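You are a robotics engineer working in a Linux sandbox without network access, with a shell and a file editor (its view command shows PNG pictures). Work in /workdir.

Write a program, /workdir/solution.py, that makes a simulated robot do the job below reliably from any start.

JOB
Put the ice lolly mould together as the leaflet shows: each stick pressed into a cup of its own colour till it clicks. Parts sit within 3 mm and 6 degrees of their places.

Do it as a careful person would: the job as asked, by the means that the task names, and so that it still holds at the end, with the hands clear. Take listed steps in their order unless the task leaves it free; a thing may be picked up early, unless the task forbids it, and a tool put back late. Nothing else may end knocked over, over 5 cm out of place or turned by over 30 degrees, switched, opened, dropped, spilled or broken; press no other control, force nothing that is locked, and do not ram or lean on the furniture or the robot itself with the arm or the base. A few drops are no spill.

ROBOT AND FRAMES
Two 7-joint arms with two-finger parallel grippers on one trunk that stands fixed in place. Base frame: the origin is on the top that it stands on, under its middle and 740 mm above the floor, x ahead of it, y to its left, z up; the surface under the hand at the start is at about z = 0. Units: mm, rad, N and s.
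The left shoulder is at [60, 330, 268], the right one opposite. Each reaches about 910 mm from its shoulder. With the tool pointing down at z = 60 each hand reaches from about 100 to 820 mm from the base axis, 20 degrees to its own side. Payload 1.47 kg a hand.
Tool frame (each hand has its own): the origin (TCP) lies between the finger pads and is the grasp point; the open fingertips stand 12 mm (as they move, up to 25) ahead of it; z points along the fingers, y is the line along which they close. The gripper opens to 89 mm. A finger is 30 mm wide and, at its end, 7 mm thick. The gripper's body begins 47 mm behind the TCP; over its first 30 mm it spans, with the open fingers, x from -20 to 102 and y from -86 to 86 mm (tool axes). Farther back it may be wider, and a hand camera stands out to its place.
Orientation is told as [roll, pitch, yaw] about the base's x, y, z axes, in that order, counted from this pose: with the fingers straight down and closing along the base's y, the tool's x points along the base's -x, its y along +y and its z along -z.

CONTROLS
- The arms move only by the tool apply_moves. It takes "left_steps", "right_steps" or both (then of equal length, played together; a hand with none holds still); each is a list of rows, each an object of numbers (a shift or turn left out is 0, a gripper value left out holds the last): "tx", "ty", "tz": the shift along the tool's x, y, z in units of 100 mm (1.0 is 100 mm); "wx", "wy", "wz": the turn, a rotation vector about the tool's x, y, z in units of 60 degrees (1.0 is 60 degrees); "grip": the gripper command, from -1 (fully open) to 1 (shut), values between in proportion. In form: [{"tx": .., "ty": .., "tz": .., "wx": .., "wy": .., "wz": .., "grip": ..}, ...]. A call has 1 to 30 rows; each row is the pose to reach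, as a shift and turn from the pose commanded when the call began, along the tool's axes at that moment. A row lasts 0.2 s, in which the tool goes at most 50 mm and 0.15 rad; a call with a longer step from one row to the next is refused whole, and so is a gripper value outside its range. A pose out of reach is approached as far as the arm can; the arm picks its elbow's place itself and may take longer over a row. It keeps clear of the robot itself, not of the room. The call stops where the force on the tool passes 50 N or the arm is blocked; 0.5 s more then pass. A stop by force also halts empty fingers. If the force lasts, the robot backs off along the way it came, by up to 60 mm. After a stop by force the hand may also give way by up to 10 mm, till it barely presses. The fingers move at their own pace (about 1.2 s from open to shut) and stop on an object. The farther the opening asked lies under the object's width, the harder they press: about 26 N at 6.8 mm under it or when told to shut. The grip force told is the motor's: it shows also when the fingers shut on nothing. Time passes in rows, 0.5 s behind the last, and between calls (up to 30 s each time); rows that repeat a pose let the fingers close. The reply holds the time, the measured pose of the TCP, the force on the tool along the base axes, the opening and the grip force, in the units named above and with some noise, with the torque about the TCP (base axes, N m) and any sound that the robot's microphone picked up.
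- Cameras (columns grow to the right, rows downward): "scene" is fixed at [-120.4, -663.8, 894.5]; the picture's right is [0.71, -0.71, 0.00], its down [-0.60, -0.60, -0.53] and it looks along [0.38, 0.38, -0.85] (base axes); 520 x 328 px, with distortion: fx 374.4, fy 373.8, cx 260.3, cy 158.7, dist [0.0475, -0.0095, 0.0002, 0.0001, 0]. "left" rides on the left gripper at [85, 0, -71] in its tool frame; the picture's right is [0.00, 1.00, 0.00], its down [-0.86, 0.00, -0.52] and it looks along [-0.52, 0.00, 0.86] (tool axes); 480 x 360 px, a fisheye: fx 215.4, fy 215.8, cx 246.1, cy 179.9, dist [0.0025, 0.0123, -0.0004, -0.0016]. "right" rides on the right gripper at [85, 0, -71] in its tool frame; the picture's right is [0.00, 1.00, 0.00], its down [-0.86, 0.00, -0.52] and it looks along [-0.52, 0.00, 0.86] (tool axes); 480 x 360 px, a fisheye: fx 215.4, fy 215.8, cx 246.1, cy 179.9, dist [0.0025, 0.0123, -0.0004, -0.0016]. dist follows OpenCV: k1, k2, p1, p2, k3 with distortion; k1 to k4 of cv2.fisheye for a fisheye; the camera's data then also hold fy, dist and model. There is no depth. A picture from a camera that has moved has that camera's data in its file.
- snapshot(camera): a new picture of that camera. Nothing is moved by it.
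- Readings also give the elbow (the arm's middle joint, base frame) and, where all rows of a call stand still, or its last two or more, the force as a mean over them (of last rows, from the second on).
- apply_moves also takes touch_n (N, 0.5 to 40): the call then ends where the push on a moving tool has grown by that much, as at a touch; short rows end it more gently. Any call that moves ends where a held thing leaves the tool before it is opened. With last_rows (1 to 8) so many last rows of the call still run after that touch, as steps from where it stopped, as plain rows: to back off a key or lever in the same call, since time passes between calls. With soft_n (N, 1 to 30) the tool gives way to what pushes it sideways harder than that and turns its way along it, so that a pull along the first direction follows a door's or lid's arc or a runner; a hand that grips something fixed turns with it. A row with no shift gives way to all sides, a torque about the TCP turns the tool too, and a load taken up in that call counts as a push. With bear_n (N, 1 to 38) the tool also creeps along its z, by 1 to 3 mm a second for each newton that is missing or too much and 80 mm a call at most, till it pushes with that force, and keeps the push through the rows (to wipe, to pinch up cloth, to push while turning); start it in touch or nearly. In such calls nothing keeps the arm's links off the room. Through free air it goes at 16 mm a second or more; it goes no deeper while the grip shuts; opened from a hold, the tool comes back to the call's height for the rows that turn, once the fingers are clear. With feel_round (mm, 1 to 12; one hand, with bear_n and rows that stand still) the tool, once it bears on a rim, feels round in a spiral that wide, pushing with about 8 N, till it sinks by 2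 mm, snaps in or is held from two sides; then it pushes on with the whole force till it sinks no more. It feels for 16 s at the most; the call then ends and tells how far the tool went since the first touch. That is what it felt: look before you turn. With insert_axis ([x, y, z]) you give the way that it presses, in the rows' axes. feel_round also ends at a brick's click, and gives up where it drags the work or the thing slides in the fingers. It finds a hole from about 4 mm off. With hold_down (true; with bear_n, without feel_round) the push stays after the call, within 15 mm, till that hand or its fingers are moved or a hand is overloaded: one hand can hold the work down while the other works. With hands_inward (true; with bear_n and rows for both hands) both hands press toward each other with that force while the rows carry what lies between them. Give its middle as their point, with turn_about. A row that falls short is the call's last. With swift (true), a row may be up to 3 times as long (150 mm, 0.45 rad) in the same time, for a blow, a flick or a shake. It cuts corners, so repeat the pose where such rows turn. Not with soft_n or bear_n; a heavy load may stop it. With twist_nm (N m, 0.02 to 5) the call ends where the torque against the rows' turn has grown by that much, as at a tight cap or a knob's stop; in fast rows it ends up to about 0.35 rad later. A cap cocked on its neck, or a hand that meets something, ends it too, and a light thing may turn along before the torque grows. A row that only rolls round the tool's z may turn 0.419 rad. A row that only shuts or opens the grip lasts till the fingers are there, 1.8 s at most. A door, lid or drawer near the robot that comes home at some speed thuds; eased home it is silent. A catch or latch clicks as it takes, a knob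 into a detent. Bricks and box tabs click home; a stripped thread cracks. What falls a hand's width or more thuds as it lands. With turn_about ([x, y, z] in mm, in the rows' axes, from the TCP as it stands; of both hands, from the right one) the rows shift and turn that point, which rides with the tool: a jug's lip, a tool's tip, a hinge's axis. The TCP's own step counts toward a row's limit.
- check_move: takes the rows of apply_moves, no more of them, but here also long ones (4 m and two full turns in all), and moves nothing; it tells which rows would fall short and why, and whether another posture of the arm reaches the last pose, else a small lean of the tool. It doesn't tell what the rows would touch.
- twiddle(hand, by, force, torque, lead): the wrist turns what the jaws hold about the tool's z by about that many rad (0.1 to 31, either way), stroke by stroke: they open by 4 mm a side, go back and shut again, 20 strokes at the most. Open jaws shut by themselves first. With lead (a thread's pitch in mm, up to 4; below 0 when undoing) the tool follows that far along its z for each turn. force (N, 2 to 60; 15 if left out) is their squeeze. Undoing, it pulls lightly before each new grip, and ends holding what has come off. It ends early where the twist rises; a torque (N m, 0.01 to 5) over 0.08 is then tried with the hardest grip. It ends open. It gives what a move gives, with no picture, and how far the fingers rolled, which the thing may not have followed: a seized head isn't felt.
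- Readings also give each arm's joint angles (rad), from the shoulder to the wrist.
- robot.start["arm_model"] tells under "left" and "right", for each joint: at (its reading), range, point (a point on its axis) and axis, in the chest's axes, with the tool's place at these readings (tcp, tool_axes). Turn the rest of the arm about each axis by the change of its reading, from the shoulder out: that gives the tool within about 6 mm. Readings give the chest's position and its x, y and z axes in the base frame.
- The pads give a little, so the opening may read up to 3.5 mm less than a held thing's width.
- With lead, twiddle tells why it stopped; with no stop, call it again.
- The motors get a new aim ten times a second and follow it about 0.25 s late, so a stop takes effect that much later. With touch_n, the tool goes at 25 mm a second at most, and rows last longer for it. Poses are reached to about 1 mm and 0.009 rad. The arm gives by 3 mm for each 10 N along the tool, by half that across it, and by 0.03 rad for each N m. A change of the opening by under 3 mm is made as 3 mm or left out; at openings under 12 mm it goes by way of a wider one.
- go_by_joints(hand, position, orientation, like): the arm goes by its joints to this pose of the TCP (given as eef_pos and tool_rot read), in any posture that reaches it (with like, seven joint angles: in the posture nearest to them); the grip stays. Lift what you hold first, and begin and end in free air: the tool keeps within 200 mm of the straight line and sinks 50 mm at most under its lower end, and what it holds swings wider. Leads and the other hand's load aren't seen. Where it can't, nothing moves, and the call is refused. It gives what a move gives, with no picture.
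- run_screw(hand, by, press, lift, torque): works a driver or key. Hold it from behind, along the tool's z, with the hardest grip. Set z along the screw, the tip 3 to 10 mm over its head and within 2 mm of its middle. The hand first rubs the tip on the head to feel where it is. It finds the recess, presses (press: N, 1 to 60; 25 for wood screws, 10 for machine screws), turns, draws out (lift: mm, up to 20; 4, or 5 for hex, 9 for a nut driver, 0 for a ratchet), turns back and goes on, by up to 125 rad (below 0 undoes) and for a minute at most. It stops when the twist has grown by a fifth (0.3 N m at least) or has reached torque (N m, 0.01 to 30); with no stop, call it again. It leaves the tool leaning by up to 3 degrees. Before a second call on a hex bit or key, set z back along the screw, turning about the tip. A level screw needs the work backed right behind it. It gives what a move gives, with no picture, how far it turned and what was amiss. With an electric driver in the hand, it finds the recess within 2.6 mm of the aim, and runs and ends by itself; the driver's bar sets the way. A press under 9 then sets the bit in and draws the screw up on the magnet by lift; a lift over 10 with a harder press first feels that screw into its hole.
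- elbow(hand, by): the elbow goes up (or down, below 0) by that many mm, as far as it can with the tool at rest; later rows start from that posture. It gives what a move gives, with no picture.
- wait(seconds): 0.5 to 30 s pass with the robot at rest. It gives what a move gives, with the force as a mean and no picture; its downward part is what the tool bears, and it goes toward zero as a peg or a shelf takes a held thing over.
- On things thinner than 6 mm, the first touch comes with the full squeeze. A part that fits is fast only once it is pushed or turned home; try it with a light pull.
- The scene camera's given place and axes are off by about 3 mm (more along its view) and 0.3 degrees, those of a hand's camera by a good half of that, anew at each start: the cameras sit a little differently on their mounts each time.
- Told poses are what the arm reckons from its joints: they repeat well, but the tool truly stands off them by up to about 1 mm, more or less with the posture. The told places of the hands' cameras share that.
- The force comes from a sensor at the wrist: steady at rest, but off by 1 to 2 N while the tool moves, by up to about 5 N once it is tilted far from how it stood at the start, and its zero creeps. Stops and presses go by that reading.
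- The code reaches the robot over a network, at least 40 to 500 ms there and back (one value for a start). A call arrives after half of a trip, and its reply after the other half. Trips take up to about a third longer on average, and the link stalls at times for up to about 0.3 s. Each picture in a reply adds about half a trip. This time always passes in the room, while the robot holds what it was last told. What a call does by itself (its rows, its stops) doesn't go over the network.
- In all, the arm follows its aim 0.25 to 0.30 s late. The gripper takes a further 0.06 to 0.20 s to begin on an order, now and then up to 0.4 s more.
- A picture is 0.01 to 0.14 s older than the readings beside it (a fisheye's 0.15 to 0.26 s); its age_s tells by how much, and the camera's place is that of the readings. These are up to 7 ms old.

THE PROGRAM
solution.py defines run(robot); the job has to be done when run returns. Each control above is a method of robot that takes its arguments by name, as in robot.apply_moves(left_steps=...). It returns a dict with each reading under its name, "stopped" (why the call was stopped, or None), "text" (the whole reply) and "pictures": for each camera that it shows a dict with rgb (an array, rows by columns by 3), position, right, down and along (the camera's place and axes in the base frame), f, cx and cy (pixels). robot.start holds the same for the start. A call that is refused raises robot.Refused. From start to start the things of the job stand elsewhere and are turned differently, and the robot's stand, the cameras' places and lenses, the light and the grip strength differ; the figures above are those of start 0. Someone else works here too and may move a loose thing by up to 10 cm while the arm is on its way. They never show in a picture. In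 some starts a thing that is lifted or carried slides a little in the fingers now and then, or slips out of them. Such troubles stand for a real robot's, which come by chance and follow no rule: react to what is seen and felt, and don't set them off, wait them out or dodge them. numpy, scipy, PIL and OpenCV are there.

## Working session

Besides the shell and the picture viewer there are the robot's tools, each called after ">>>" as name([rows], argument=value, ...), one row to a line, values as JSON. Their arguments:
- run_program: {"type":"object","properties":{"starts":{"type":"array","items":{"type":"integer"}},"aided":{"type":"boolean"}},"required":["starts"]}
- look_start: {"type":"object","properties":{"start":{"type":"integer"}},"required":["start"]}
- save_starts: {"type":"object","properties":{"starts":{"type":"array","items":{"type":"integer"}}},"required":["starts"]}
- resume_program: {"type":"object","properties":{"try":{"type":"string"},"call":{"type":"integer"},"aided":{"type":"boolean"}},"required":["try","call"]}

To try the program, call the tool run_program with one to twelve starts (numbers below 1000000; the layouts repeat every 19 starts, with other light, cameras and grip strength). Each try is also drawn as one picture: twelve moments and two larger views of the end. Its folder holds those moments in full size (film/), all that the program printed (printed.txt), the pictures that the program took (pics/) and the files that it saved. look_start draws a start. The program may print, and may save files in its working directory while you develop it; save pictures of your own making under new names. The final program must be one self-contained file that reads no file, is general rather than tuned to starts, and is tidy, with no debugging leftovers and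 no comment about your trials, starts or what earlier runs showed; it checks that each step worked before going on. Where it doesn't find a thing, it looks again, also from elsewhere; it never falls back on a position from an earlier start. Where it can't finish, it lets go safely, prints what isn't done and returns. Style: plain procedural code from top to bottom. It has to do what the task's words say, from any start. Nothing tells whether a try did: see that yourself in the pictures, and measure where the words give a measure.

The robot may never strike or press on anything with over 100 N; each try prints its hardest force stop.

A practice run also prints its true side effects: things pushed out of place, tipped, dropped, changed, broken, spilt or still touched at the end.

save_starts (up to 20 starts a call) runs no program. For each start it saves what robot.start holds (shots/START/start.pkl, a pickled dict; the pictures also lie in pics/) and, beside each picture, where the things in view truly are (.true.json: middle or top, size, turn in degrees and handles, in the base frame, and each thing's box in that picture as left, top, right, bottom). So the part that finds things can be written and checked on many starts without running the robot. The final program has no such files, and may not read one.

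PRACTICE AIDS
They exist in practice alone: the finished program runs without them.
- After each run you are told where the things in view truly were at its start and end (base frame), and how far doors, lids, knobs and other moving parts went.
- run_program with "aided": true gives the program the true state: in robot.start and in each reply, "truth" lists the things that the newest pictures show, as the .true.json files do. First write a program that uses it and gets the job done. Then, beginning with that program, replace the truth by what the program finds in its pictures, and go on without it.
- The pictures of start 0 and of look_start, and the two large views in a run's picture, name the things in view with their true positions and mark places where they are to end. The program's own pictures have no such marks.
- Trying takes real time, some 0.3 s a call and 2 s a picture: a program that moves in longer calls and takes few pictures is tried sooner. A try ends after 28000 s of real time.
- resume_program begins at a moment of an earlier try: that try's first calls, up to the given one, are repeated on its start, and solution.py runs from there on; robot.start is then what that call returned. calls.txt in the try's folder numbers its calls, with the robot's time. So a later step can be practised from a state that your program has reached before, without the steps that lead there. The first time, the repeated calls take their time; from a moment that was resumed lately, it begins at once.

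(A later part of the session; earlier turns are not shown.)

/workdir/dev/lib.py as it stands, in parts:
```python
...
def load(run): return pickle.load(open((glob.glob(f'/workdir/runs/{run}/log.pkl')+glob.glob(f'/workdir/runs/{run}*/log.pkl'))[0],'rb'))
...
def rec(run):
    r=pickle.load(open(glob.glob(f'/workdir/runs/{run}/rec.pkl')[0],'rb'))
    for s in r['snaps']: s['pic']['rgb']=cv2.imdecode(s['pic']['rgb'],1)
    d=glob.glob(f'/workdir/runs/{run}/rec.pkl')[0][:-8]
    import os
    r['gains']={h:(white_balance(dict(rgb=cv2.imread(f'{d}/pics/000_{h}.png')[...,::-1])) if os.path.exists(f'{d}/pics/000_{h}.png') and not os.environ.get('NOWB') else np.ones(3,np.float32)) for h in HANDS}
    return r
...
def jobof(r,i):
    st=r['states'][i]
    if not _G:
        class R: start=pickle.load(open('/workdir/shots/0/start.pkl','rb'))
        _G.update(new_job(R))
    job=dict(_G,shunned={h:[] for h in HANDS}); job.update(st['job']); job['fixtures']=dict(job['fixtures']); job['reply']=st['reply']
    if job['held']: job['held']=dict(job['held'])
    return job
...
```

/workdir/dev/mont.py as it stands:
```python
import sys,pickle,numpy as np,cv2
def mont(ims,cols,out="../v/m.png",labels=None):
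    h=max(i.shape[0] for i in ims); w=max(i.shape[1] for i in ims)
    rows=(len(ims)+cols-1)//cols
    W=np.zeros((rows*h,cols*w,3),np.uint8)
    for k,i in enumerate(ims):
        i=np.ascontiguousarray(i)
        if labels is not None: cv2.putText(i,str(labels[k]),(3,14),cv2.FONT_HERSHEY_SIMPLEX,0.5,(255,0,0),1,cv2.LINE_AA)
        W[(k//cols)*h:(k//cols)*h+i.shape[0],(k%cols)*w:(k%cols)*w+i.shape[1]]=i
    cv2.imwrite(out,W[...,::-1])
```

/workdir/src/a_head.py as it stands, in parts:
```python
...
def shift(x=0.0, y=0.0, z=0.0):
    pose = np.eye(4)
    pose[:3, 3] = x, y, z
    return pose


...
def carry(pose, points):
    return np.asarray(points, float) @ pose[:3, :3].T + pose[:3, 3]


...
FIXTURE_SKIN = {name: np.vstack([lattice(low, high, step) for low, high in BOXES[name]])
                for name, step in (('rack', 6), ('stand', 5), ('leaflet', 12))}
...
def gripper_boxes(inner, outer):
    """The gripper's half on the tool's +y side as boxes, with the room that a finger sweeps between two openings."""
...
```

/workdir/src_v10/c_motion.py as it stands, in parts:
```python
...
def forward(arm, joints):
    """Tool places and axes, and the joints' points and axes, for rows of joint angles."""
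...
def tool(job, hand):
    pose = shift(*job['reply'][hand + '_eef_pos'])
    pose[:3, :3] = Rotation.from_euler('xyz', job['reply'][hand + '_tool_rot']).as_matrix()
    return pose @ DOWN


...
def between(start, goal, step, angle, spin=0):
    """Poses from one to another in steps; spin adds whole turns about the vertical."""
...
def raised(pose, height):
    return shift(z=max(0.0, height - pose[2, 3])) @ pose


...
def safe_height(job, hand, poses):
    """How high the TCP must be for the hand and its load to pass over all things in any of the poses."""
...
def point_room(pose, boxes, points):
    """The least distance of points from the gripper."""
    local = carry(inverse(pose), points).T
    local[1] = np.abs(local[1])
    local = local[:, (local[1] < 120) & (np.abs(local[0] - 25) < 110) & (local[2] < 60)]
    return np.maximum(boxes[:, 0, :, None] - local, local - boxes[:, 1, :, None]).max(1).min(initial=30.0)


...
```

```bash
cd /workdir && grep -l "TRUTH MOVED lolly mould leaflet" runs/*/log.txt; for f in $(grep -l "TRUTH MOVED lolly mould leaflet" runs/*/log.txt); do echo == $f; grep -B8 -A2 "TRUTH MOVED lolly mould leaflet" $f | cut -c1-240; done; echo; grep -c "go_by_joints \['right'\] \[410.0, -640" runs/0[2-4]*/log.txt | grep -v ":0"
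```

```text
runs/015_start16/log.txt
runs/026_start111/log.txt
runs/030_start111/log.txt
runs/042_start185/log.txt
== runs/015_start16/log.txt
 576.7 c360   check: right hand would fall short: row 4, 5 (row 4: joint 6, 7 at its end (1 is at the shoulder); short by 19.0 mm and 0.052 rad; another posture of the arm reaches the last pose)
 576.7 c361   check: right hand would fall short: row 5, 6, 7 (row 5: joint 6, 7 at its end (1 is at the shoulder); short by 32.0 mm and 0.122 rad; another posture of the arm reaches the last pose)
 576.7 c362   check: right hand would fall short: row 8, 9, 10, 11, 12, 13, 14, 15 (row 8: the arm would meet the robot's body; short by 19.0 mm and 0.384 rad; another posture of the arm reaches the last pose)
 594.6 c370   look_closely -> right [298.0, -547.0, 24.0] views 2 P67 loose 2 or-stick[297.0, -546.0, 28.0] t125 y137 sup0.86 sc1258 ERR[0.3, 0.8, 1.6] dt1 dy-0 S45
 594.6 c370   pick_up right cost 18.8 w9 z[-0.0, -1.0, 0.0] tip[-6.0, 5.0, 48.5] spare 22 skew 0
 594.6 c371     check: right hand would fall short: row 2, 3, 4, 5, 6 (row 2: joint 7 at its end (1 is at the shoulder); short by 30.0 mm and 0.157 rad; another posture of the arm reaches the last pose)
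 594.6 c372     check: right hand would fall short: row 2, 3, 4, 5, 6 (row 2: joint 7 at its end (1 is at the shoulder); short by 30.0 mm and 0.157 rad; another posture of the arm reaches the last pose)
 612.9 c380     close_on -> True gap 6.0 off [-0.1, 0.9, -0.7]
 615.5 c383     TRUTH MOVED lolly mould leaflet [501.0, -245.0, 133.0] -90.0 -> [508.0, -247.0, 133.0] -88.0
 615.5 c383     see_held -> right or-stick[296.0, -548.0, 116.0] t119 y138 sup0.93 sc65 ERR[-0.1, 0.9, -0.2] dt1 dy2 w9 z[0.04, -0.99, -0.12] tip[-5.5, 7.3, 50.7] gap 3.6 P69 S46
 615.5 c383   hand_over w48 z[0.0, 1.0, -0.0] tip[0.0, 9.0, 51.5] S47
== runs/026_start111/log.txt
2255.1 c476   check: left hand would fall short: row 1 (row 1: joint 7 at its end (1 is at the shoulder); short by 6.0 mm and 0.0 rad; another posture of the arm reaches the last pose)
2255.1 c477   check: left hand would fall short: row 1, 2, 3, 4, 5, 6, 7, 8 (row 1: joint 7 at its end (1 is at the shoulder); short by 2.0 mm and 0.332 rad; another posture of the arm reaches the last pose)
2255.1 c478   check: left hand would fall short: row 1, 2, 3, 4, 5, 6, 7, 8 (row 1: joint 7 at its end (1 is at the shoulder); short by 2.0 mm and 0.332 rad; another posture of the arm reaches the last pose)
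2257.5 c480   go_by_joints ['left'] [556.0, 102.0, 280.0] like [0.3, 0.3, 0.1, 1.8, -0.0, 1.0, -2.4] q [0.3, 0.2, 0.2, 1.6, -0.0, 1.3, -2.4]
2270.0 c486   look_closely -> left [475.0, 140.0, 12.0] views 2 P88 loose 5  S52
2277.3 c492   look_closely -> left [279.0, -203.0, 54.0] views 2 P90 loose 5 or-stick[275.0, -209.0, 62.0] t1 y164 sup0.55 sc1084 ERR[-1.8, -3.6, -13.6] dt-0 dy-2 S53
2277.3 c492 fill -> MOVED
2277.3 c492 fill cup 1 orange S54
2282.8 c495   TRUTH MOVED lolly mould leaflet [499.0, -245.0, 133.0] -90.0 -> [554.0, -219.0, 133.0] -103.0
2286.8 c498   look_closely -> left [535.0, 135.0, 12.0] views 2 P92 loose 5  S55
2294.3 c504   look_closely -> left [515.0, 175.0, 12.0] views 2 P94 loose 5  S56
== runs/030_start111/log.txt
 700.4 c428   pick_up right cost 5.5 w8 z[0.0, 0.0, -1.0] tip[-6.0, 0.0, 57.0] spare 22 skew 0
 700.4 c429     check: right hand would fall short: row 8, 9 (row 8: the arm would meet the robot's body; short by 14.0 mm and 0.0 rad; no clear posture reaches the last pose from here; it does with the tool turned by [0.0, 0.262, 0.0] rad 
 700.4 c430     check: right hand would fall short: row 8, 10 (row 8: the arm would meet the robot's body; short by 5.0 mm and 0.0 rad; no clear posture reaches the last pose from here; it does with the tool turned by [0.0, 0.262, 0.0] rad 
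 700.4 c431     check: right hand would fall short: row 11, 12, 13, 14, 15 (row 11: the arm would meet the robot's body; short by 4.0 mm and 0.227 rad; no clear posture reaches the last pose from here; it does with the tool turned by [0.0, 
 700.4 c432     check: right hand would fall short: row 12, 13, 14, 15, 16, 17 (row 12: joint 6, 7 at its end (1 is at the shoulder); short by 2.0 mm and 0.367 rad; no clear posture reaches the last pose from here; it does with the tool tur
 706.3 c434     go_by_joints ['right'] [322.0, -453.0, 280.0] like [-1.5, -0.8, 0.6, 2.7, -2.7, -1.2, 0.3] q [-1.9, -0.4, 1.1, 2.0, -2.8, -1.3, 0.7]
 716.9 c435     check: right hand would fall short: row 2 (row 2: the arm would meet the robot's body; short by 23.0 mm and 0.0 rad; another posture of the arm reaches the last pose)
 718.3 c437     go_by_joints ['right'] [322.0, -453.0, 280.0] like [0.4, -0.7, -0.5, 2.7, 2.8, -1.1, 1.8] q [0.6, -0.2, -0.9, 2.0, 2.9, -1.3, 1.4]
 732.9 c440     TRUTH MOVED lolly mould leaflet [499.0, -245.0, 133.0] -90.0 -> [506.0, -248.0, 133.0] -89.0
 738.2 c443     close_on -> True gap 8.0 off [-0.2, 0.5, 0.0]
 740.9 c446     see_held -> right or-stick[188.0, -387.0, 142.0] t1 y90 sup0.76 sc33 ERR[-0.4, -1.2, -2.6] dt1 dy0 w8 z[-0.0, -0.0, -1.0] tip[-5.9, -0.5, 56.8] gap 8.0 P86 S52
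== runs/042_start185/log.txt
 257.1 c165   travel -> FAILED right [222.0, -278.0, 161.0] z[0.01, -0.0, -1.0]
 257.1 c165   seat_held -> OUT OF REACH
 257.1 c165   hand_over w41 z[0.0, -1.0, 0.0] tip[0.0, -8.0, 31.0] S12
 272.0 c173     see_held -> right pu-cup[303.0, 73.0, 208.0] t45 y-1 sup0.67 sc54 ERR[0.1, -1.2, 2.0] dt0 dy-0 w24 z[-0.04, -0.01, -1.0] tip[-0.9, 0.5, 64.8] gap 24.0 P27 S13
 278.9 c176     close_on -> True gap 42.0 off [-0.5, -0.2, 0.0]
 282.1 c180     see_held -> left pu-cup[303.0, 75.0, 207.0] t45 y-2 sup0.68 sc40 ERR[0.1, 0.7, 0.9] dt0 dy-1 w41 z[0.01, -1.0, -0.01] tip[0.0, -8.7, 33.4] gap 42.0 P29 S14
 287.3 c183     go_by_joints ['right'] [410.0, -640.0, 290.0] like [-0.7, -0.0, -0.0, 1.9, -0.0, 1.3, -0.7] q [-0.7, -0.0, -0.0, 1.9, 0.0, 1.3, -0.7]
 291.2 c183   hand_over w42 z[0.0, -0.0, -1.0] tip[0.0, -0.0, 61.0] S15
 299.5 c189     TRUTH MOVED lolly mould leaflet [500.0, -262.0, 133.0] -89.0 -> [508.0, -257.0, 133.0] -89.0
 299.5 c190     see_held -> left pu-cup[299.0, 69.0, 214.0] t44 y-0 sup0.79 sc52 ERR[-0.7, -0.2, -0.2] dt-1 dy-0 w41 z[0.01, -1.0, -0.01] tip[0.3, -7.2, 32.8] gap 42.0 P31 S16
 306.1 c193     close_on -> True gap 42.0 off [-0.1, -0.1, -0.6]

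runs/022_start63/log.txt:4
runs/023_start60/log.txt:4
runs/024_start77/log.txt:5
runs/024_start78/log.txt:13
runs/024_start80/log.txt:7
runs/024_start84/log.txt:8
runs/024_start86/log.txt:6
runs/024_start89/log.txt:6
runs/024_start90/log.txt:5
runs/024_start93/log.txt:7
runs/026_start111/log.txt:8
runs/027_start111/log.txt:4
runs/027_start112/log.txt:7
runs/027_start113/log.txt:6
runs/027_start114/log.txt:4
runs/027_start115/log.txt:5
runs/027_start116/log.txt:6
runs/027_start117/log.txt:6
runs/027_start118/log.txt:4
runs/027_start128/log.txt:5
runs/027_start130/log.txt:3
runs/029_start115/log.txt:8
runs/030_start111/log.txt:4
runs/030_start112/log.txt:4
runs/030_start115/log.txt:4
runs/031_start130/log.txt:4
runs/031_start135/log.txt:6
runs/031_start141/log.txt:6
runs/031_start149/log.txt:5
runs/033_start152/log.txt:5
runs/033_start153/log.txt:4
runs/033_start155/log.txt:5
runs/033_start156/log.txt:2
runs/033_start157/log.txt:4
runs/033_start158/log.txt:4
runs/033_start159/log.txt:6
runs/033_start160/log.txt:5
runs/033_start161/log.txt:2
runs/033_start162/log.txt:4
runs/033_start163/log.txt:1
runs/033_start164/log.txt:4
runs/036_start163/log.txt:1
runs/037_start171/log.txt:12
runs/037_start175/log.txt:5
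runs/037_start182/log.txt:1
runs/041_start182/log.txt:1
runs/042_start171/log.txt:3
runs/042_start175/log.txt:5
runs/042_start183/log.txt:6
runs/042_start185/log.txt:5
```

```bash
cd /workdir && sed -n 160,179p runs/042_start185/calls.txt | cut -c1-260; python - <<'E'
import sys; sys.path.insert(0,'dev')
from lib import *
r=rec('042_start185')
for i in (13,14,15,16):
    st=r['states'][i]; print(i,st['calls'],st['reply']['time'],st['reply']['right_eef_pos'],st['reply']['right_tool_rot'],st['reply']['right_joint angles'],st['reply']['right_elbow'],'| L',st['reply']['left_eef_pos'],st['reply']['left_tool_rot'],st['reply']['left_elbow'])
print(r['states'][14]['job']['fixtures']['leaflet'].round(2))
for s in r['snaps'][26:34]:
    print(s['calls'],s['hand'],[ (t['centre'],t.get('yaw')) for t in s['truth'] or [] if 'leaflet' in t['name'] and 'centre' in t])
E
```

```text
160 272.3 s snapshot
161 272.7 s snapshot
162 273.1 s check_move
163 276.7 s apply_moves
164 278.9 s apply_moves
165 280.3 s apply_moves
166 282.1 s apply_moves
167 282.4 s snapshot
168 282.8 s snapshot
169 283.3 s check_move
170 287.3 s apply_moves
171 291.2 s go_by_joints
172 293.2 s check_move
173 294.2 s apply_moves
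174 294.5 s check_move
175 298.1 s apply_moves
176 299.5 s apply_moves
177 299.8 s snapshot
178 300.1 s snapshot
179 300.6 s check_move
13 173 272.0 [301.0, 36.2, 245.0] [-0.786, 0.007, -3.14] [-1.086, 1.107, 1.895, 2.623, -1.044, 0.536, 1.532] [223.0, -531.8, 414.1] | L [299.4, 126.4, 264.4] [0.002, -0.789, -1.574] [-112.0, 198.0, 473.0]
14 180 282.1 [299.9, -28.0, 309.5] [-0.786, 0.009, -3.14] [-1.278, 1.342, 2.161, 2.634, -0.838, 0.857, 1.405] [182.7, -583.8, 363.0] | L [303.0, 88.2, 214.7] [0.056, -0.778, -1.63] [-114.1, 201.1, 472.9]
15 183 291.2 [410.0, -640.1, 290.5] [-0.003, 0.0, -3.14] [-0.707, -0.035, -0.019, 1.901, 0.002, 1.279, -0.728] [90.9, -358.0, 562.9] | L [303.4, 88.3, 214.5] [0.056, -0.778, -1.63] [-112.9, 197.9, 470.9]
16 190 299.5 [300.3, -5.3, 291.0] [0.007, -0.787, 1.562] [-0.436, -0.972, 0.777, 2.571, 1.415, 1.491, 1.436] [-125.1, -203.1, 463.9] | L [299.6, 83.7, 222.3] [-0.002, -0.784, -1.567] [-116.0, 198.9, 469.9]
[[   0.      0.5    -0.87  406.  ]
 [  -1.      0.     -0.   -264.  ]
 [   0.      0.87    0.5     0.  ]
 [   0.      0.      0.      1.  ]]
172 right [([500.0, -262.0, 133.0], -89.0)]
173 left [([500.0, -262.0, 133.0], -89.0)]
179 right [([500.0, -262.0, 133.0], -89.0)]
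180 left [([500.0, -262.0, 133.0], -89.0)]
189 left [([508.0, -257.0, 133.0], -89.0)]
190 right [([508.0, -257.0, 133.0], -89.0)]
196 left [([508.0, -257.0, 133.0], -89.0)]
197 right [([508.0, -257.0, 133.0], -89.0)]
```

```bash
cd /workdir && cat > solution.py <<'E'
import numpy as np
def show(robot, tag):
    r = robot.snapshot(camera='scene')
    print(tag, [(t['centre'], t.get('yaw')) for t in r['truth'] if 'leaflet' in t['name'] and 'centre' in t], r.get('right_eef_pos'), r.get('right_joint angles'))
def run(robot):
    print(robot.start['right_eef_pos'], robot.start['right_tool_rot'], robot.start['right_joint angles'], robot.start['right_elbow'])
    show(robot, 'before')
    r = robot.go_by_joints(hand='right', position=[410, -640, 290], orientation=[0, 0, 3.14159], like=[-0.707, -0.035, -0.019, 1.901, 0.002, 1.279, -0.728])
    print(r['text'][:600])
    show(robot, 'after')
E
```

```text
(no output)
```

>>> resume_program(try="042_start185", call=170, aided=true)

```text
start 185: the program ran to its end; ended at 286 s after 3 calls; force stops 0; side effects: lolly cup5 is still touched; picture: runs/043_start185/film.png
truly, at the start (base frame, mm): lolly rack middle [247.0, -213.0, 30.0], turned 41.0 degrees; purple lolly cup middle [385.0, 52.0, 38.0], turned 48.0 degrees; orange lolly cup middle [210.0, -19.0, 46.0], turned 87.0 degrees; green lolly cup middle [265.0, -33.0, 46.0], turned 73.0 degrees; green lolly cup middle [354.0, -53.0, 46.0], turned 70.0 degrees; orange lolly cup middle [230.0, 49.0, 46.0], turned -10.0 degrees; purple lolly cup middle [261.0, 115.0, 46.0], turned -167.0 degrees; purple lolly stick middle [321.0, -464.0, 55.0], turned -94.0 degrees; orange lolly stick middle [246.0, -387.0, 55.0], turned -94.0 degrees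; green lolly stick middle [237.0, -530.0, 55.0], turned -94.0 degrees; green lolly stick middle [326.0, -392.0, 55.0], turned -94.0 degrees; orange lolly stick middle [274.0, -577.0, 18.0], turned -3.0 degrees; purple lolly stick middle [242.0, -458.0, 55.0], turned -94.0 degrees; lolly mould leaflet middle [500.0, -262.0, 133.0], turned -89.0 degrees; lolly cup board middle [282.0, 45.0, 4.0], turned -90.0 degrees; blue school t-shirt middle [500.0, 224.0, 32.0], its own corners (two of the hem, then the upper outer ends) [[421.0, 220.0, 1.0], [493.0, 228.0, 1.0], [549.0, 126.0, 1.0], [445.0, 301.0, 1.0]], the middle of its top edge [584.0, 202.0, 5.0], 20% lying open
truly, at the end (base frame, mm): lolly rack middle [247.0, -213.0, 30.0], turned 41.0 degrees; purple lolly cup middle [385.0, 52.0, 38.0], turned 48.0 degrees; orange lolly cup middle [210.0, -19.0, 46.0], turned 87.0 degrees; green lolly cup middle [265.0, -33.0, 46.0], turned 73.0 degrees; green lolly cup middle [316.0, -196.0, 46.0], turned 41.0 degrees; orange lolly cup middle [268.0, -238.0, 46.0], turned 41.0 degrees; purple lolly cup middle [303.0, 74.0, 206.0], turned 179.0 degrees; purple lolly stick middle [321.0, -464.0, 55.0], turned -94.0 degrees; orange lolly stick middle [246.0, -387.0, 55.0], turned -94.0 degrees; green lolly stick middle [237.0, -530.0, 55.0], turned -94.0 degrees; green lolly stick middle [326.0, -392.0, 55.0], turned -94.0 degrees; orange lolly stick middle [274.0, -577.0, 18.0], turned -3.0 degrees; purple lolly stick middle [242.0, -458.0, 55.0], turned -94.0 degrees; lolly cup board middle [282.0, 45.0, 4.0], turned -90.0 degrees; blue school t-shirt middle [500.0, 224.0, 32.0], its own corners (two of the hem, then the upper outer ends) [[421.0, 220.0, 1.0], [493.0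, 228.0, 1.0], [549.0, 126.0, 1.0], [445.0, 301.0, 1.0]], the middle of its top edge [584.0, 202.0, 5.0], 20% lying open; lolly stick board middle [282.0, -461.0, 28.0], turned -94.0 degrees
[409.9, -640.4, 290.6] [-0.004, -0.005, -3.14] [-1.775, 1.408, 2.161, 1.775, -1.248, 2.105, 0.138] [45.0, -617.1, 343.9]
before [] None None
time: 285.8
left_eef_pos: [303.0, 88.2, 214.6]
left_tool_rot: [0.056, -0.78, -1.634]
left_ft_force: [0.0, 1.1, -0.6]
left_ft_torque: [-0.18, 0.0, -0.01]
left_finger_gap: 42.0
left_gripper_force: 27.9
left_joint angles: [-0.489, -0.944, 0.73, 2.798, 1.375, 1.471, 1.103]
left_elbow: [-113.0, 198.1, 472.1]
right_eef_pos: [409.8, -639.8, 289.7]
right_tool_rot: [0.0, 0.0, 3.14]
right_ft_force: [0.8, 0.4, 0.3]
right_ft_torque: [-0.07, 0.12, -0.01]
right_finger_gap: 36.0
right_gripper_force: 0.1
right_joint angles: [-1.037, -0.04, 0.305, 1.908, 0.012, 1.274, -0.733]
right_elbow: [93.0, -355.0, 562.9]
after [] None None
```

```bash
cd /workdir && python - <<'E'
import sys; sys.path.insert(0,'dev')
from lib import *
r=rec('042_start185'); job=jobof(r,14)
arm=job['arms']['right']
a=np.array([-1.775,1.408,2.161,1.775,-1.248,2.105,0.138]); 
for b in ([-0.707,-0.035,-0.019,1.901,0.002,1.279,-0.728],[-1.037, -0.04, 0.305, 1.908, 0.012, 1.274, -0.733]):
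  b=np.array(b)
  q=a+(b-a)*np.linspace(0,1,11)[:,None]
  P,A,pts,_=forward(arm,q)
  L=carry(job['fixtures']['leaflet'],FIXTURE_SKIN['leaflet'])
  for p,ax,pt in zip(P,A,pts):
    T=np.eye(4);T[:3,:3]=ax;T[:3,3]=p
    print(p.round(),ax[:,2].round(2),'wrist',pt[5].round(),round(point_room(T,gripper_boxes(36,36),L),1), np.linalg.norm(L-p,axis=1).min().round())
# the way from the hand-over to the parking place and back
print(L.min(0),L.max(0))
st=r['states'][15]; job=jobof(r,15)
goal=tool(jobof(r,16),'right')@shift(z=-90)
start=tool(job,'right')
for spin in (0,1,-1):
  h=safe_height(job,'right',between(start,goal,40,0.41,spin)); print('spin',spin,'h',h)
  for T in between(raised(start,h),raised(goal,h),88,.41,spin):
    print('  ',T[:3,3].round(),T[:3,2].round(2),round(point_room(T,gripper_boxes(64,64),L),1),np.linalg.norm(L-carry(T,(0,0,-246)),axis=1).min().round())
E
```

```text
[ 410. -640.  291.] [-0.01  0.   -1.  ] wrist [ 336. -652.  538.] 30.0 219.0
[ 439. -582.  241.] [-0.18  0.01 -0.98] wrist [ 411. -602.  497.] 30.0 142.0
[ 445. -539.  194.] [-0.34 -0.   -0.94] wrist [ 461. -561.  451.] 14.2 90.0
[ 437. -514.  155.] [-0.47 -0.01 -0.88] wrist [ 489. -533.  407.] -5.4 65.0
[ 424. -507.  129.] [-0.56 -0.01 -0.83] wrist [ 501. -521.  375.] -7.9 59.0
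[ 412. -514.  117.] [-0.6   0.01 -0.8 ] wrist [ 500. -523.  360.] -7.9 67.0
[ 405. -531.  121.] [-0.59  0.03 -0.8 ] wrist [ 491. -535.  365.] 6.9 84.0
[ 404. -555.  141.] [-0.53  0.05 -0.85] wrist [ 473. -552.  390.] 30.0 109.0
[ 408. -583.  176.] [-0.41  0.06 -0.91] wrist [ 445. -568.  431.] 30.0 139.0
[ 412. -612.  227.] [-0.23  0.04 -0.97] wrist [ 406. -581.  483.] 30.0 175.0
[ 410. -640.  290.] [-0.  0. -1.] wrist [ 353. -591.  537.] 30.0 218.0
[ 410. -640.  291.] [-0.01  0.   -1.  ] wrist [ 336. -652.  538.] 30.0 219.0
[ 434. -590.  254.] [-0.15  0.01 -0.99] wrist [ 398. -609.  509.] 30.0 155.0
[ 441. -553.  216.] [-0.28  0.01 -0.96] wrist [ 441. -575.  474.] 26.6 111.0
[ 437. -529.  184.] [-0.4   0.01 -0.92] wrist [ 467. -552.  440.] 4.3 86.0
[ 427. -520.  161.] [-0.48  0.03 -0.88] wrist [ 480. -541.  413.] 0.1 77.0
[ 418. -523.  148.] [-0.52  0.05 -0.85] wrist [ 481. -542.  398.] 5.9 80.0
[ 411. -536.  147.] [-0.51  0.08 -0.85] wrist [ 473. -551.  398.] 21.2 93.0
[ 409. -557.  160.] [-0.46  0.1  -0.88] wrist [ 457. -564.  414.] 30.0 113.0
[ 410. -583.  187.] [-0.35  0.1  -0.93] wrist [ 432. -577.  444.] 30.0 141.0
[ 411. -611.  230.] [-0.2   0.06 -0.98] wrist [ 398. -586.  487.] 30.0 176.0
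[ 409. -640.  289.] [-0.  0. -1.] wrist [ 353. -589.  536.] 30.0 218.0
[ 406. -474.   -2.] [562.46410162 -54.         265.00377356]
spin 0 h 181.6466650461365
   [ 394. -559.  300.] [-0.08  0.1  -0.99] 30.0 333.0
   [ 379. -477.  309.] [-0.13  0.21 -0.97] 30.0 323.0
   [ 363. -395.  318.] [-0.16  0.32 -0.93] 30.0 323.0
   [ 347. -314.  327.] [-0.16  0.44 -0.89] 30.0 329.0
   [ 332. -232.  336.] [-0.13  0.54 -0.83] 30.0 337.0
   [ 316. -151.  345.] [-0.08  0.64 -0.77] 30.0 350.0
   [300. -69. 355.] [-0.    0.71 -0.71] 30.0 369.0
spin 1 h 181.6466650461365
   [ 401. -593.  296.] [-0.07  0.03 -1.  ] 30.0 334.0
   [ 392. -545.  301.] [-0.14 -0.02 -0.99] 30.0 316.0
   [ 383. -497.  307.] [-0.18 -0.12 -0.98] 30.0 311.0
   [ 373. -450.  312.] [-0.14 -0.25 -0.96] 30.0 321.0
   [ 364. -402.  317.] [-0.02 -0.35 -0.94] 30.0 341.0
   [ 355. -355.  323.] [ 0.16 -0.38 -0.91] 30.0 373.0
   [ 346. -307.  328.] [ 0.36 -0.31 -0.88] 30.0 411.0
   [ 337. -259.  333.] [ 0.51 -0.13 -0.85] 30.0 445.0
   [ 328. -212.  339.] [ 0.57  0.12 -0.81] 30.0 461.0
   [ 319. -164.  344.] [ 0.49  0.39 -0.78] 30.0 452.0
   [ 310. -117.  349.] [ 0.29  0.6  -0.74] 30.0 418.0
   [300. -69. 355.] [-0.    0.71 -0.71] 30.0 369.0
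spin -1 h 181.65771137133396
   [ 405. -612.  294.] [-0.02  0.04 -1.  ] 30.0 346.0
   [ 399. -583.  297.] [-0.01  0.09 -1.  ] 30.0 345.0
   [ 394. -554.  300.] [ 0.04  0.13 -0.99] 30.0 347.0
   [ 388. -526.  303.] [ 0.1   0.14 -0.98] 30.0 353.0
   [ 383. -497.  307.] [ 0.18  0.12 -0.98] 30.0 362.0
   [ 377. -469.  310.] [ 0.25  0.06 -0.97] 30.0 373.0
   [ 372. -440.  313.] [ 0.3  -0.03 -0.95] 30.0 384.0
   [ 366. -412.  316.] [ 0.3  -0.15 -0.94] 30.0 389.0
   [ 361. -383.  319.] [ 0.26 -0.27 -0.93] 30.0 385.0
   [ 355. -355.  323.] [ 0.16 -0.38 -0.91] 30.0 373.0
   [ 350. -326.  326.] [ 0.03 -0.45 -0.89] 30.0 354.0
   [ 344. -297.  329.] [-0.14 -0.46 -0.87] 30.0 332.0
   [ 339. -269.  332.] [-0.31 -0.41 -0.86] 30.0 312.0
   [ 333. -240.  335.] [-0.46 -0.29 -0.84] 30.0 298.0
   [ 328. -212.  339.] [-0.57 -0.12 -0.81] 30.0 289.0
   [ 322. -183.  342.] [-0.6   0.09 -0.79] 30.0 286.0
   [ 317. -155.  345.] [-0.56  0.3  -0.77] 30.0 289.0
   [ 311. -126.  348.] [-0.43  0.5  -0.75] 30.0 302.0
   [306. -98. 351.] [-0.24  0.64 -0.73] 30.0 329.0
   [300. -69. 355.] [-0.    0.71 -0.71] 30.0 369.0
```

```bash
cd /workdir && python - <<'E'
import json,glob
import numpy as np
for s in range(19):
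    T={}
    for f in glob.glob(f'shots/{s}/pics/*.true.json'):
        d=json.load(open(f))
        for t in (d if isinstance(d,list) else d.get('things',d.get('truth',[]))):
            T[t['name']]=t
    print(s,[(n,t.get('centre'),t.get('yaw')) for n,t in T.items() if 'lolly' not in n or 'leaflet' in n])
E
```

```text
0 [('lolly mould leaflet', [533.0, -168.0, 133.0], -91.0)]
1 [('lolly mould leaflet', [539.0, -153.0, 133.0], -92.0)]
2 [('lolly mould leaflet', [546.0, -163.0, 133.0], -88.0)]
3 [('lolly mould leaflet', [538.0, -156.0, 133.0], -89.0), ('blue school t-shirt', [500.0, 224.0, 32.0], None)]
4 [('lolly mould leaflet', [560.0, -263.0, 133.0], -88.0)]
5 [('lolly mould leaflet', [555.0, -153.0, 133.0], -90.0), ('dial', [800.0, -240.0, 208.0], None)]
6 [('lolly mould leaflet', [559.0, -138.0, 133.0], -85.0), ('blue school t-shirt', [500.0, 224.0, 32.0], None)]
7 [('lolly mould leaflet', [535.0, -242.0, 133.0], -90.0)]
8 [('lolly mould leaflet', [541.0, -136.0, 133.0], -93.0)]
9 [('lolly mould leaflet', [552.0, -115.0, 133.0], -84.0)]
10 [('lolly mould leaflet', [521.0, -158.0, 133.0], -94.0)]
11 [('lolly mould leaflet', [558.0, -146.0, 133.0], -86.0), ('blue school t-shirt', [500.0, 224.0, 32.0], None)]
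12 [('lolly mould leaflet', [542.0, -217.0, 133.0], -85.0)]
13 [('lolly mould leaflet', [555.0, -188.0, 133.0], -88.0), ('blue school t-shirt', [500.0, 224.0, 32.0], None)]
14 [('lolly mould leaflet', [500.0, -262.0, 133.0], -89.0), ('blue school t-shirt', [500.0, 224.0, 32.0], None)]
15 [('lolly mould leaflet', [539.0, -247.0, 133.0], -85.0), ('blue school t-shirt', [500.0, 224.0, 32.0], None)]
16 [('lolly mould leaflet', [499.0, -245.0, 133.0], -90.0), ('blue school t-shirt', [450.0, 224.0, 32.0], None)]
17 [('lolly mould leaflet', [555.0, -265.0, 133.0], -90.0), ('blue school t-shirt', [500.0, 224.0, 32.0], None)]
18 [('lolly mould leaflet', [523.0, -207.0, 133.0], -90.0), ('blue school t-shirt', [500.0, 224.0, 32.0], None)]
```

View /workdir/runs/042_start185/film.png

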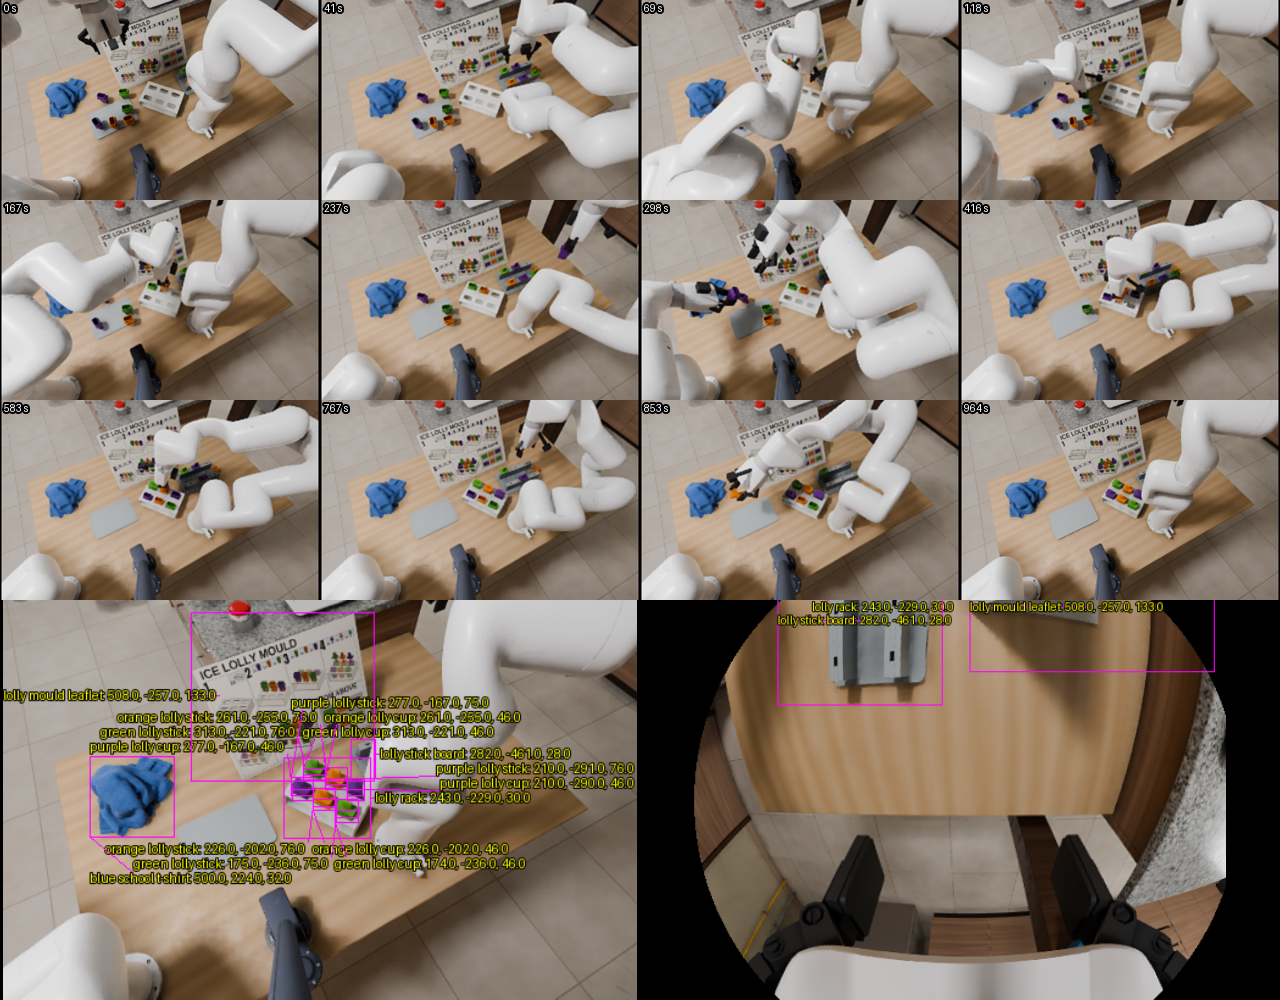

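```bash
cd /workdir && python - <<'E'
import glob,re,cv2,numpy as np
by={}
for d in sorted(glob.glob('runs/0[2-4]*_start*')):
    s=int(d.split('start')[1])
    if glob.glob(d+'/film.png') and not d.startswith('runs/043'): by[s%19]=d
ims=[]
for k in sorted(by):
    im=cv2.imread(by[k]+'/film.png')[600:,640:]
    im=cv2.resize(im,(320,200)); cv2.putText(im,str(k),(5,190),0,.7,(0,0,255),2); ims.append(im)
while len(ims)%5: ims.append(np.zeros_like(ims[0]))
cv2.imwrite('v/m.png',np.vstack([np.hstack(ims[i:i+5]) for i in range(0,len(ims),5)]))
E
```

```text
(no output)
```

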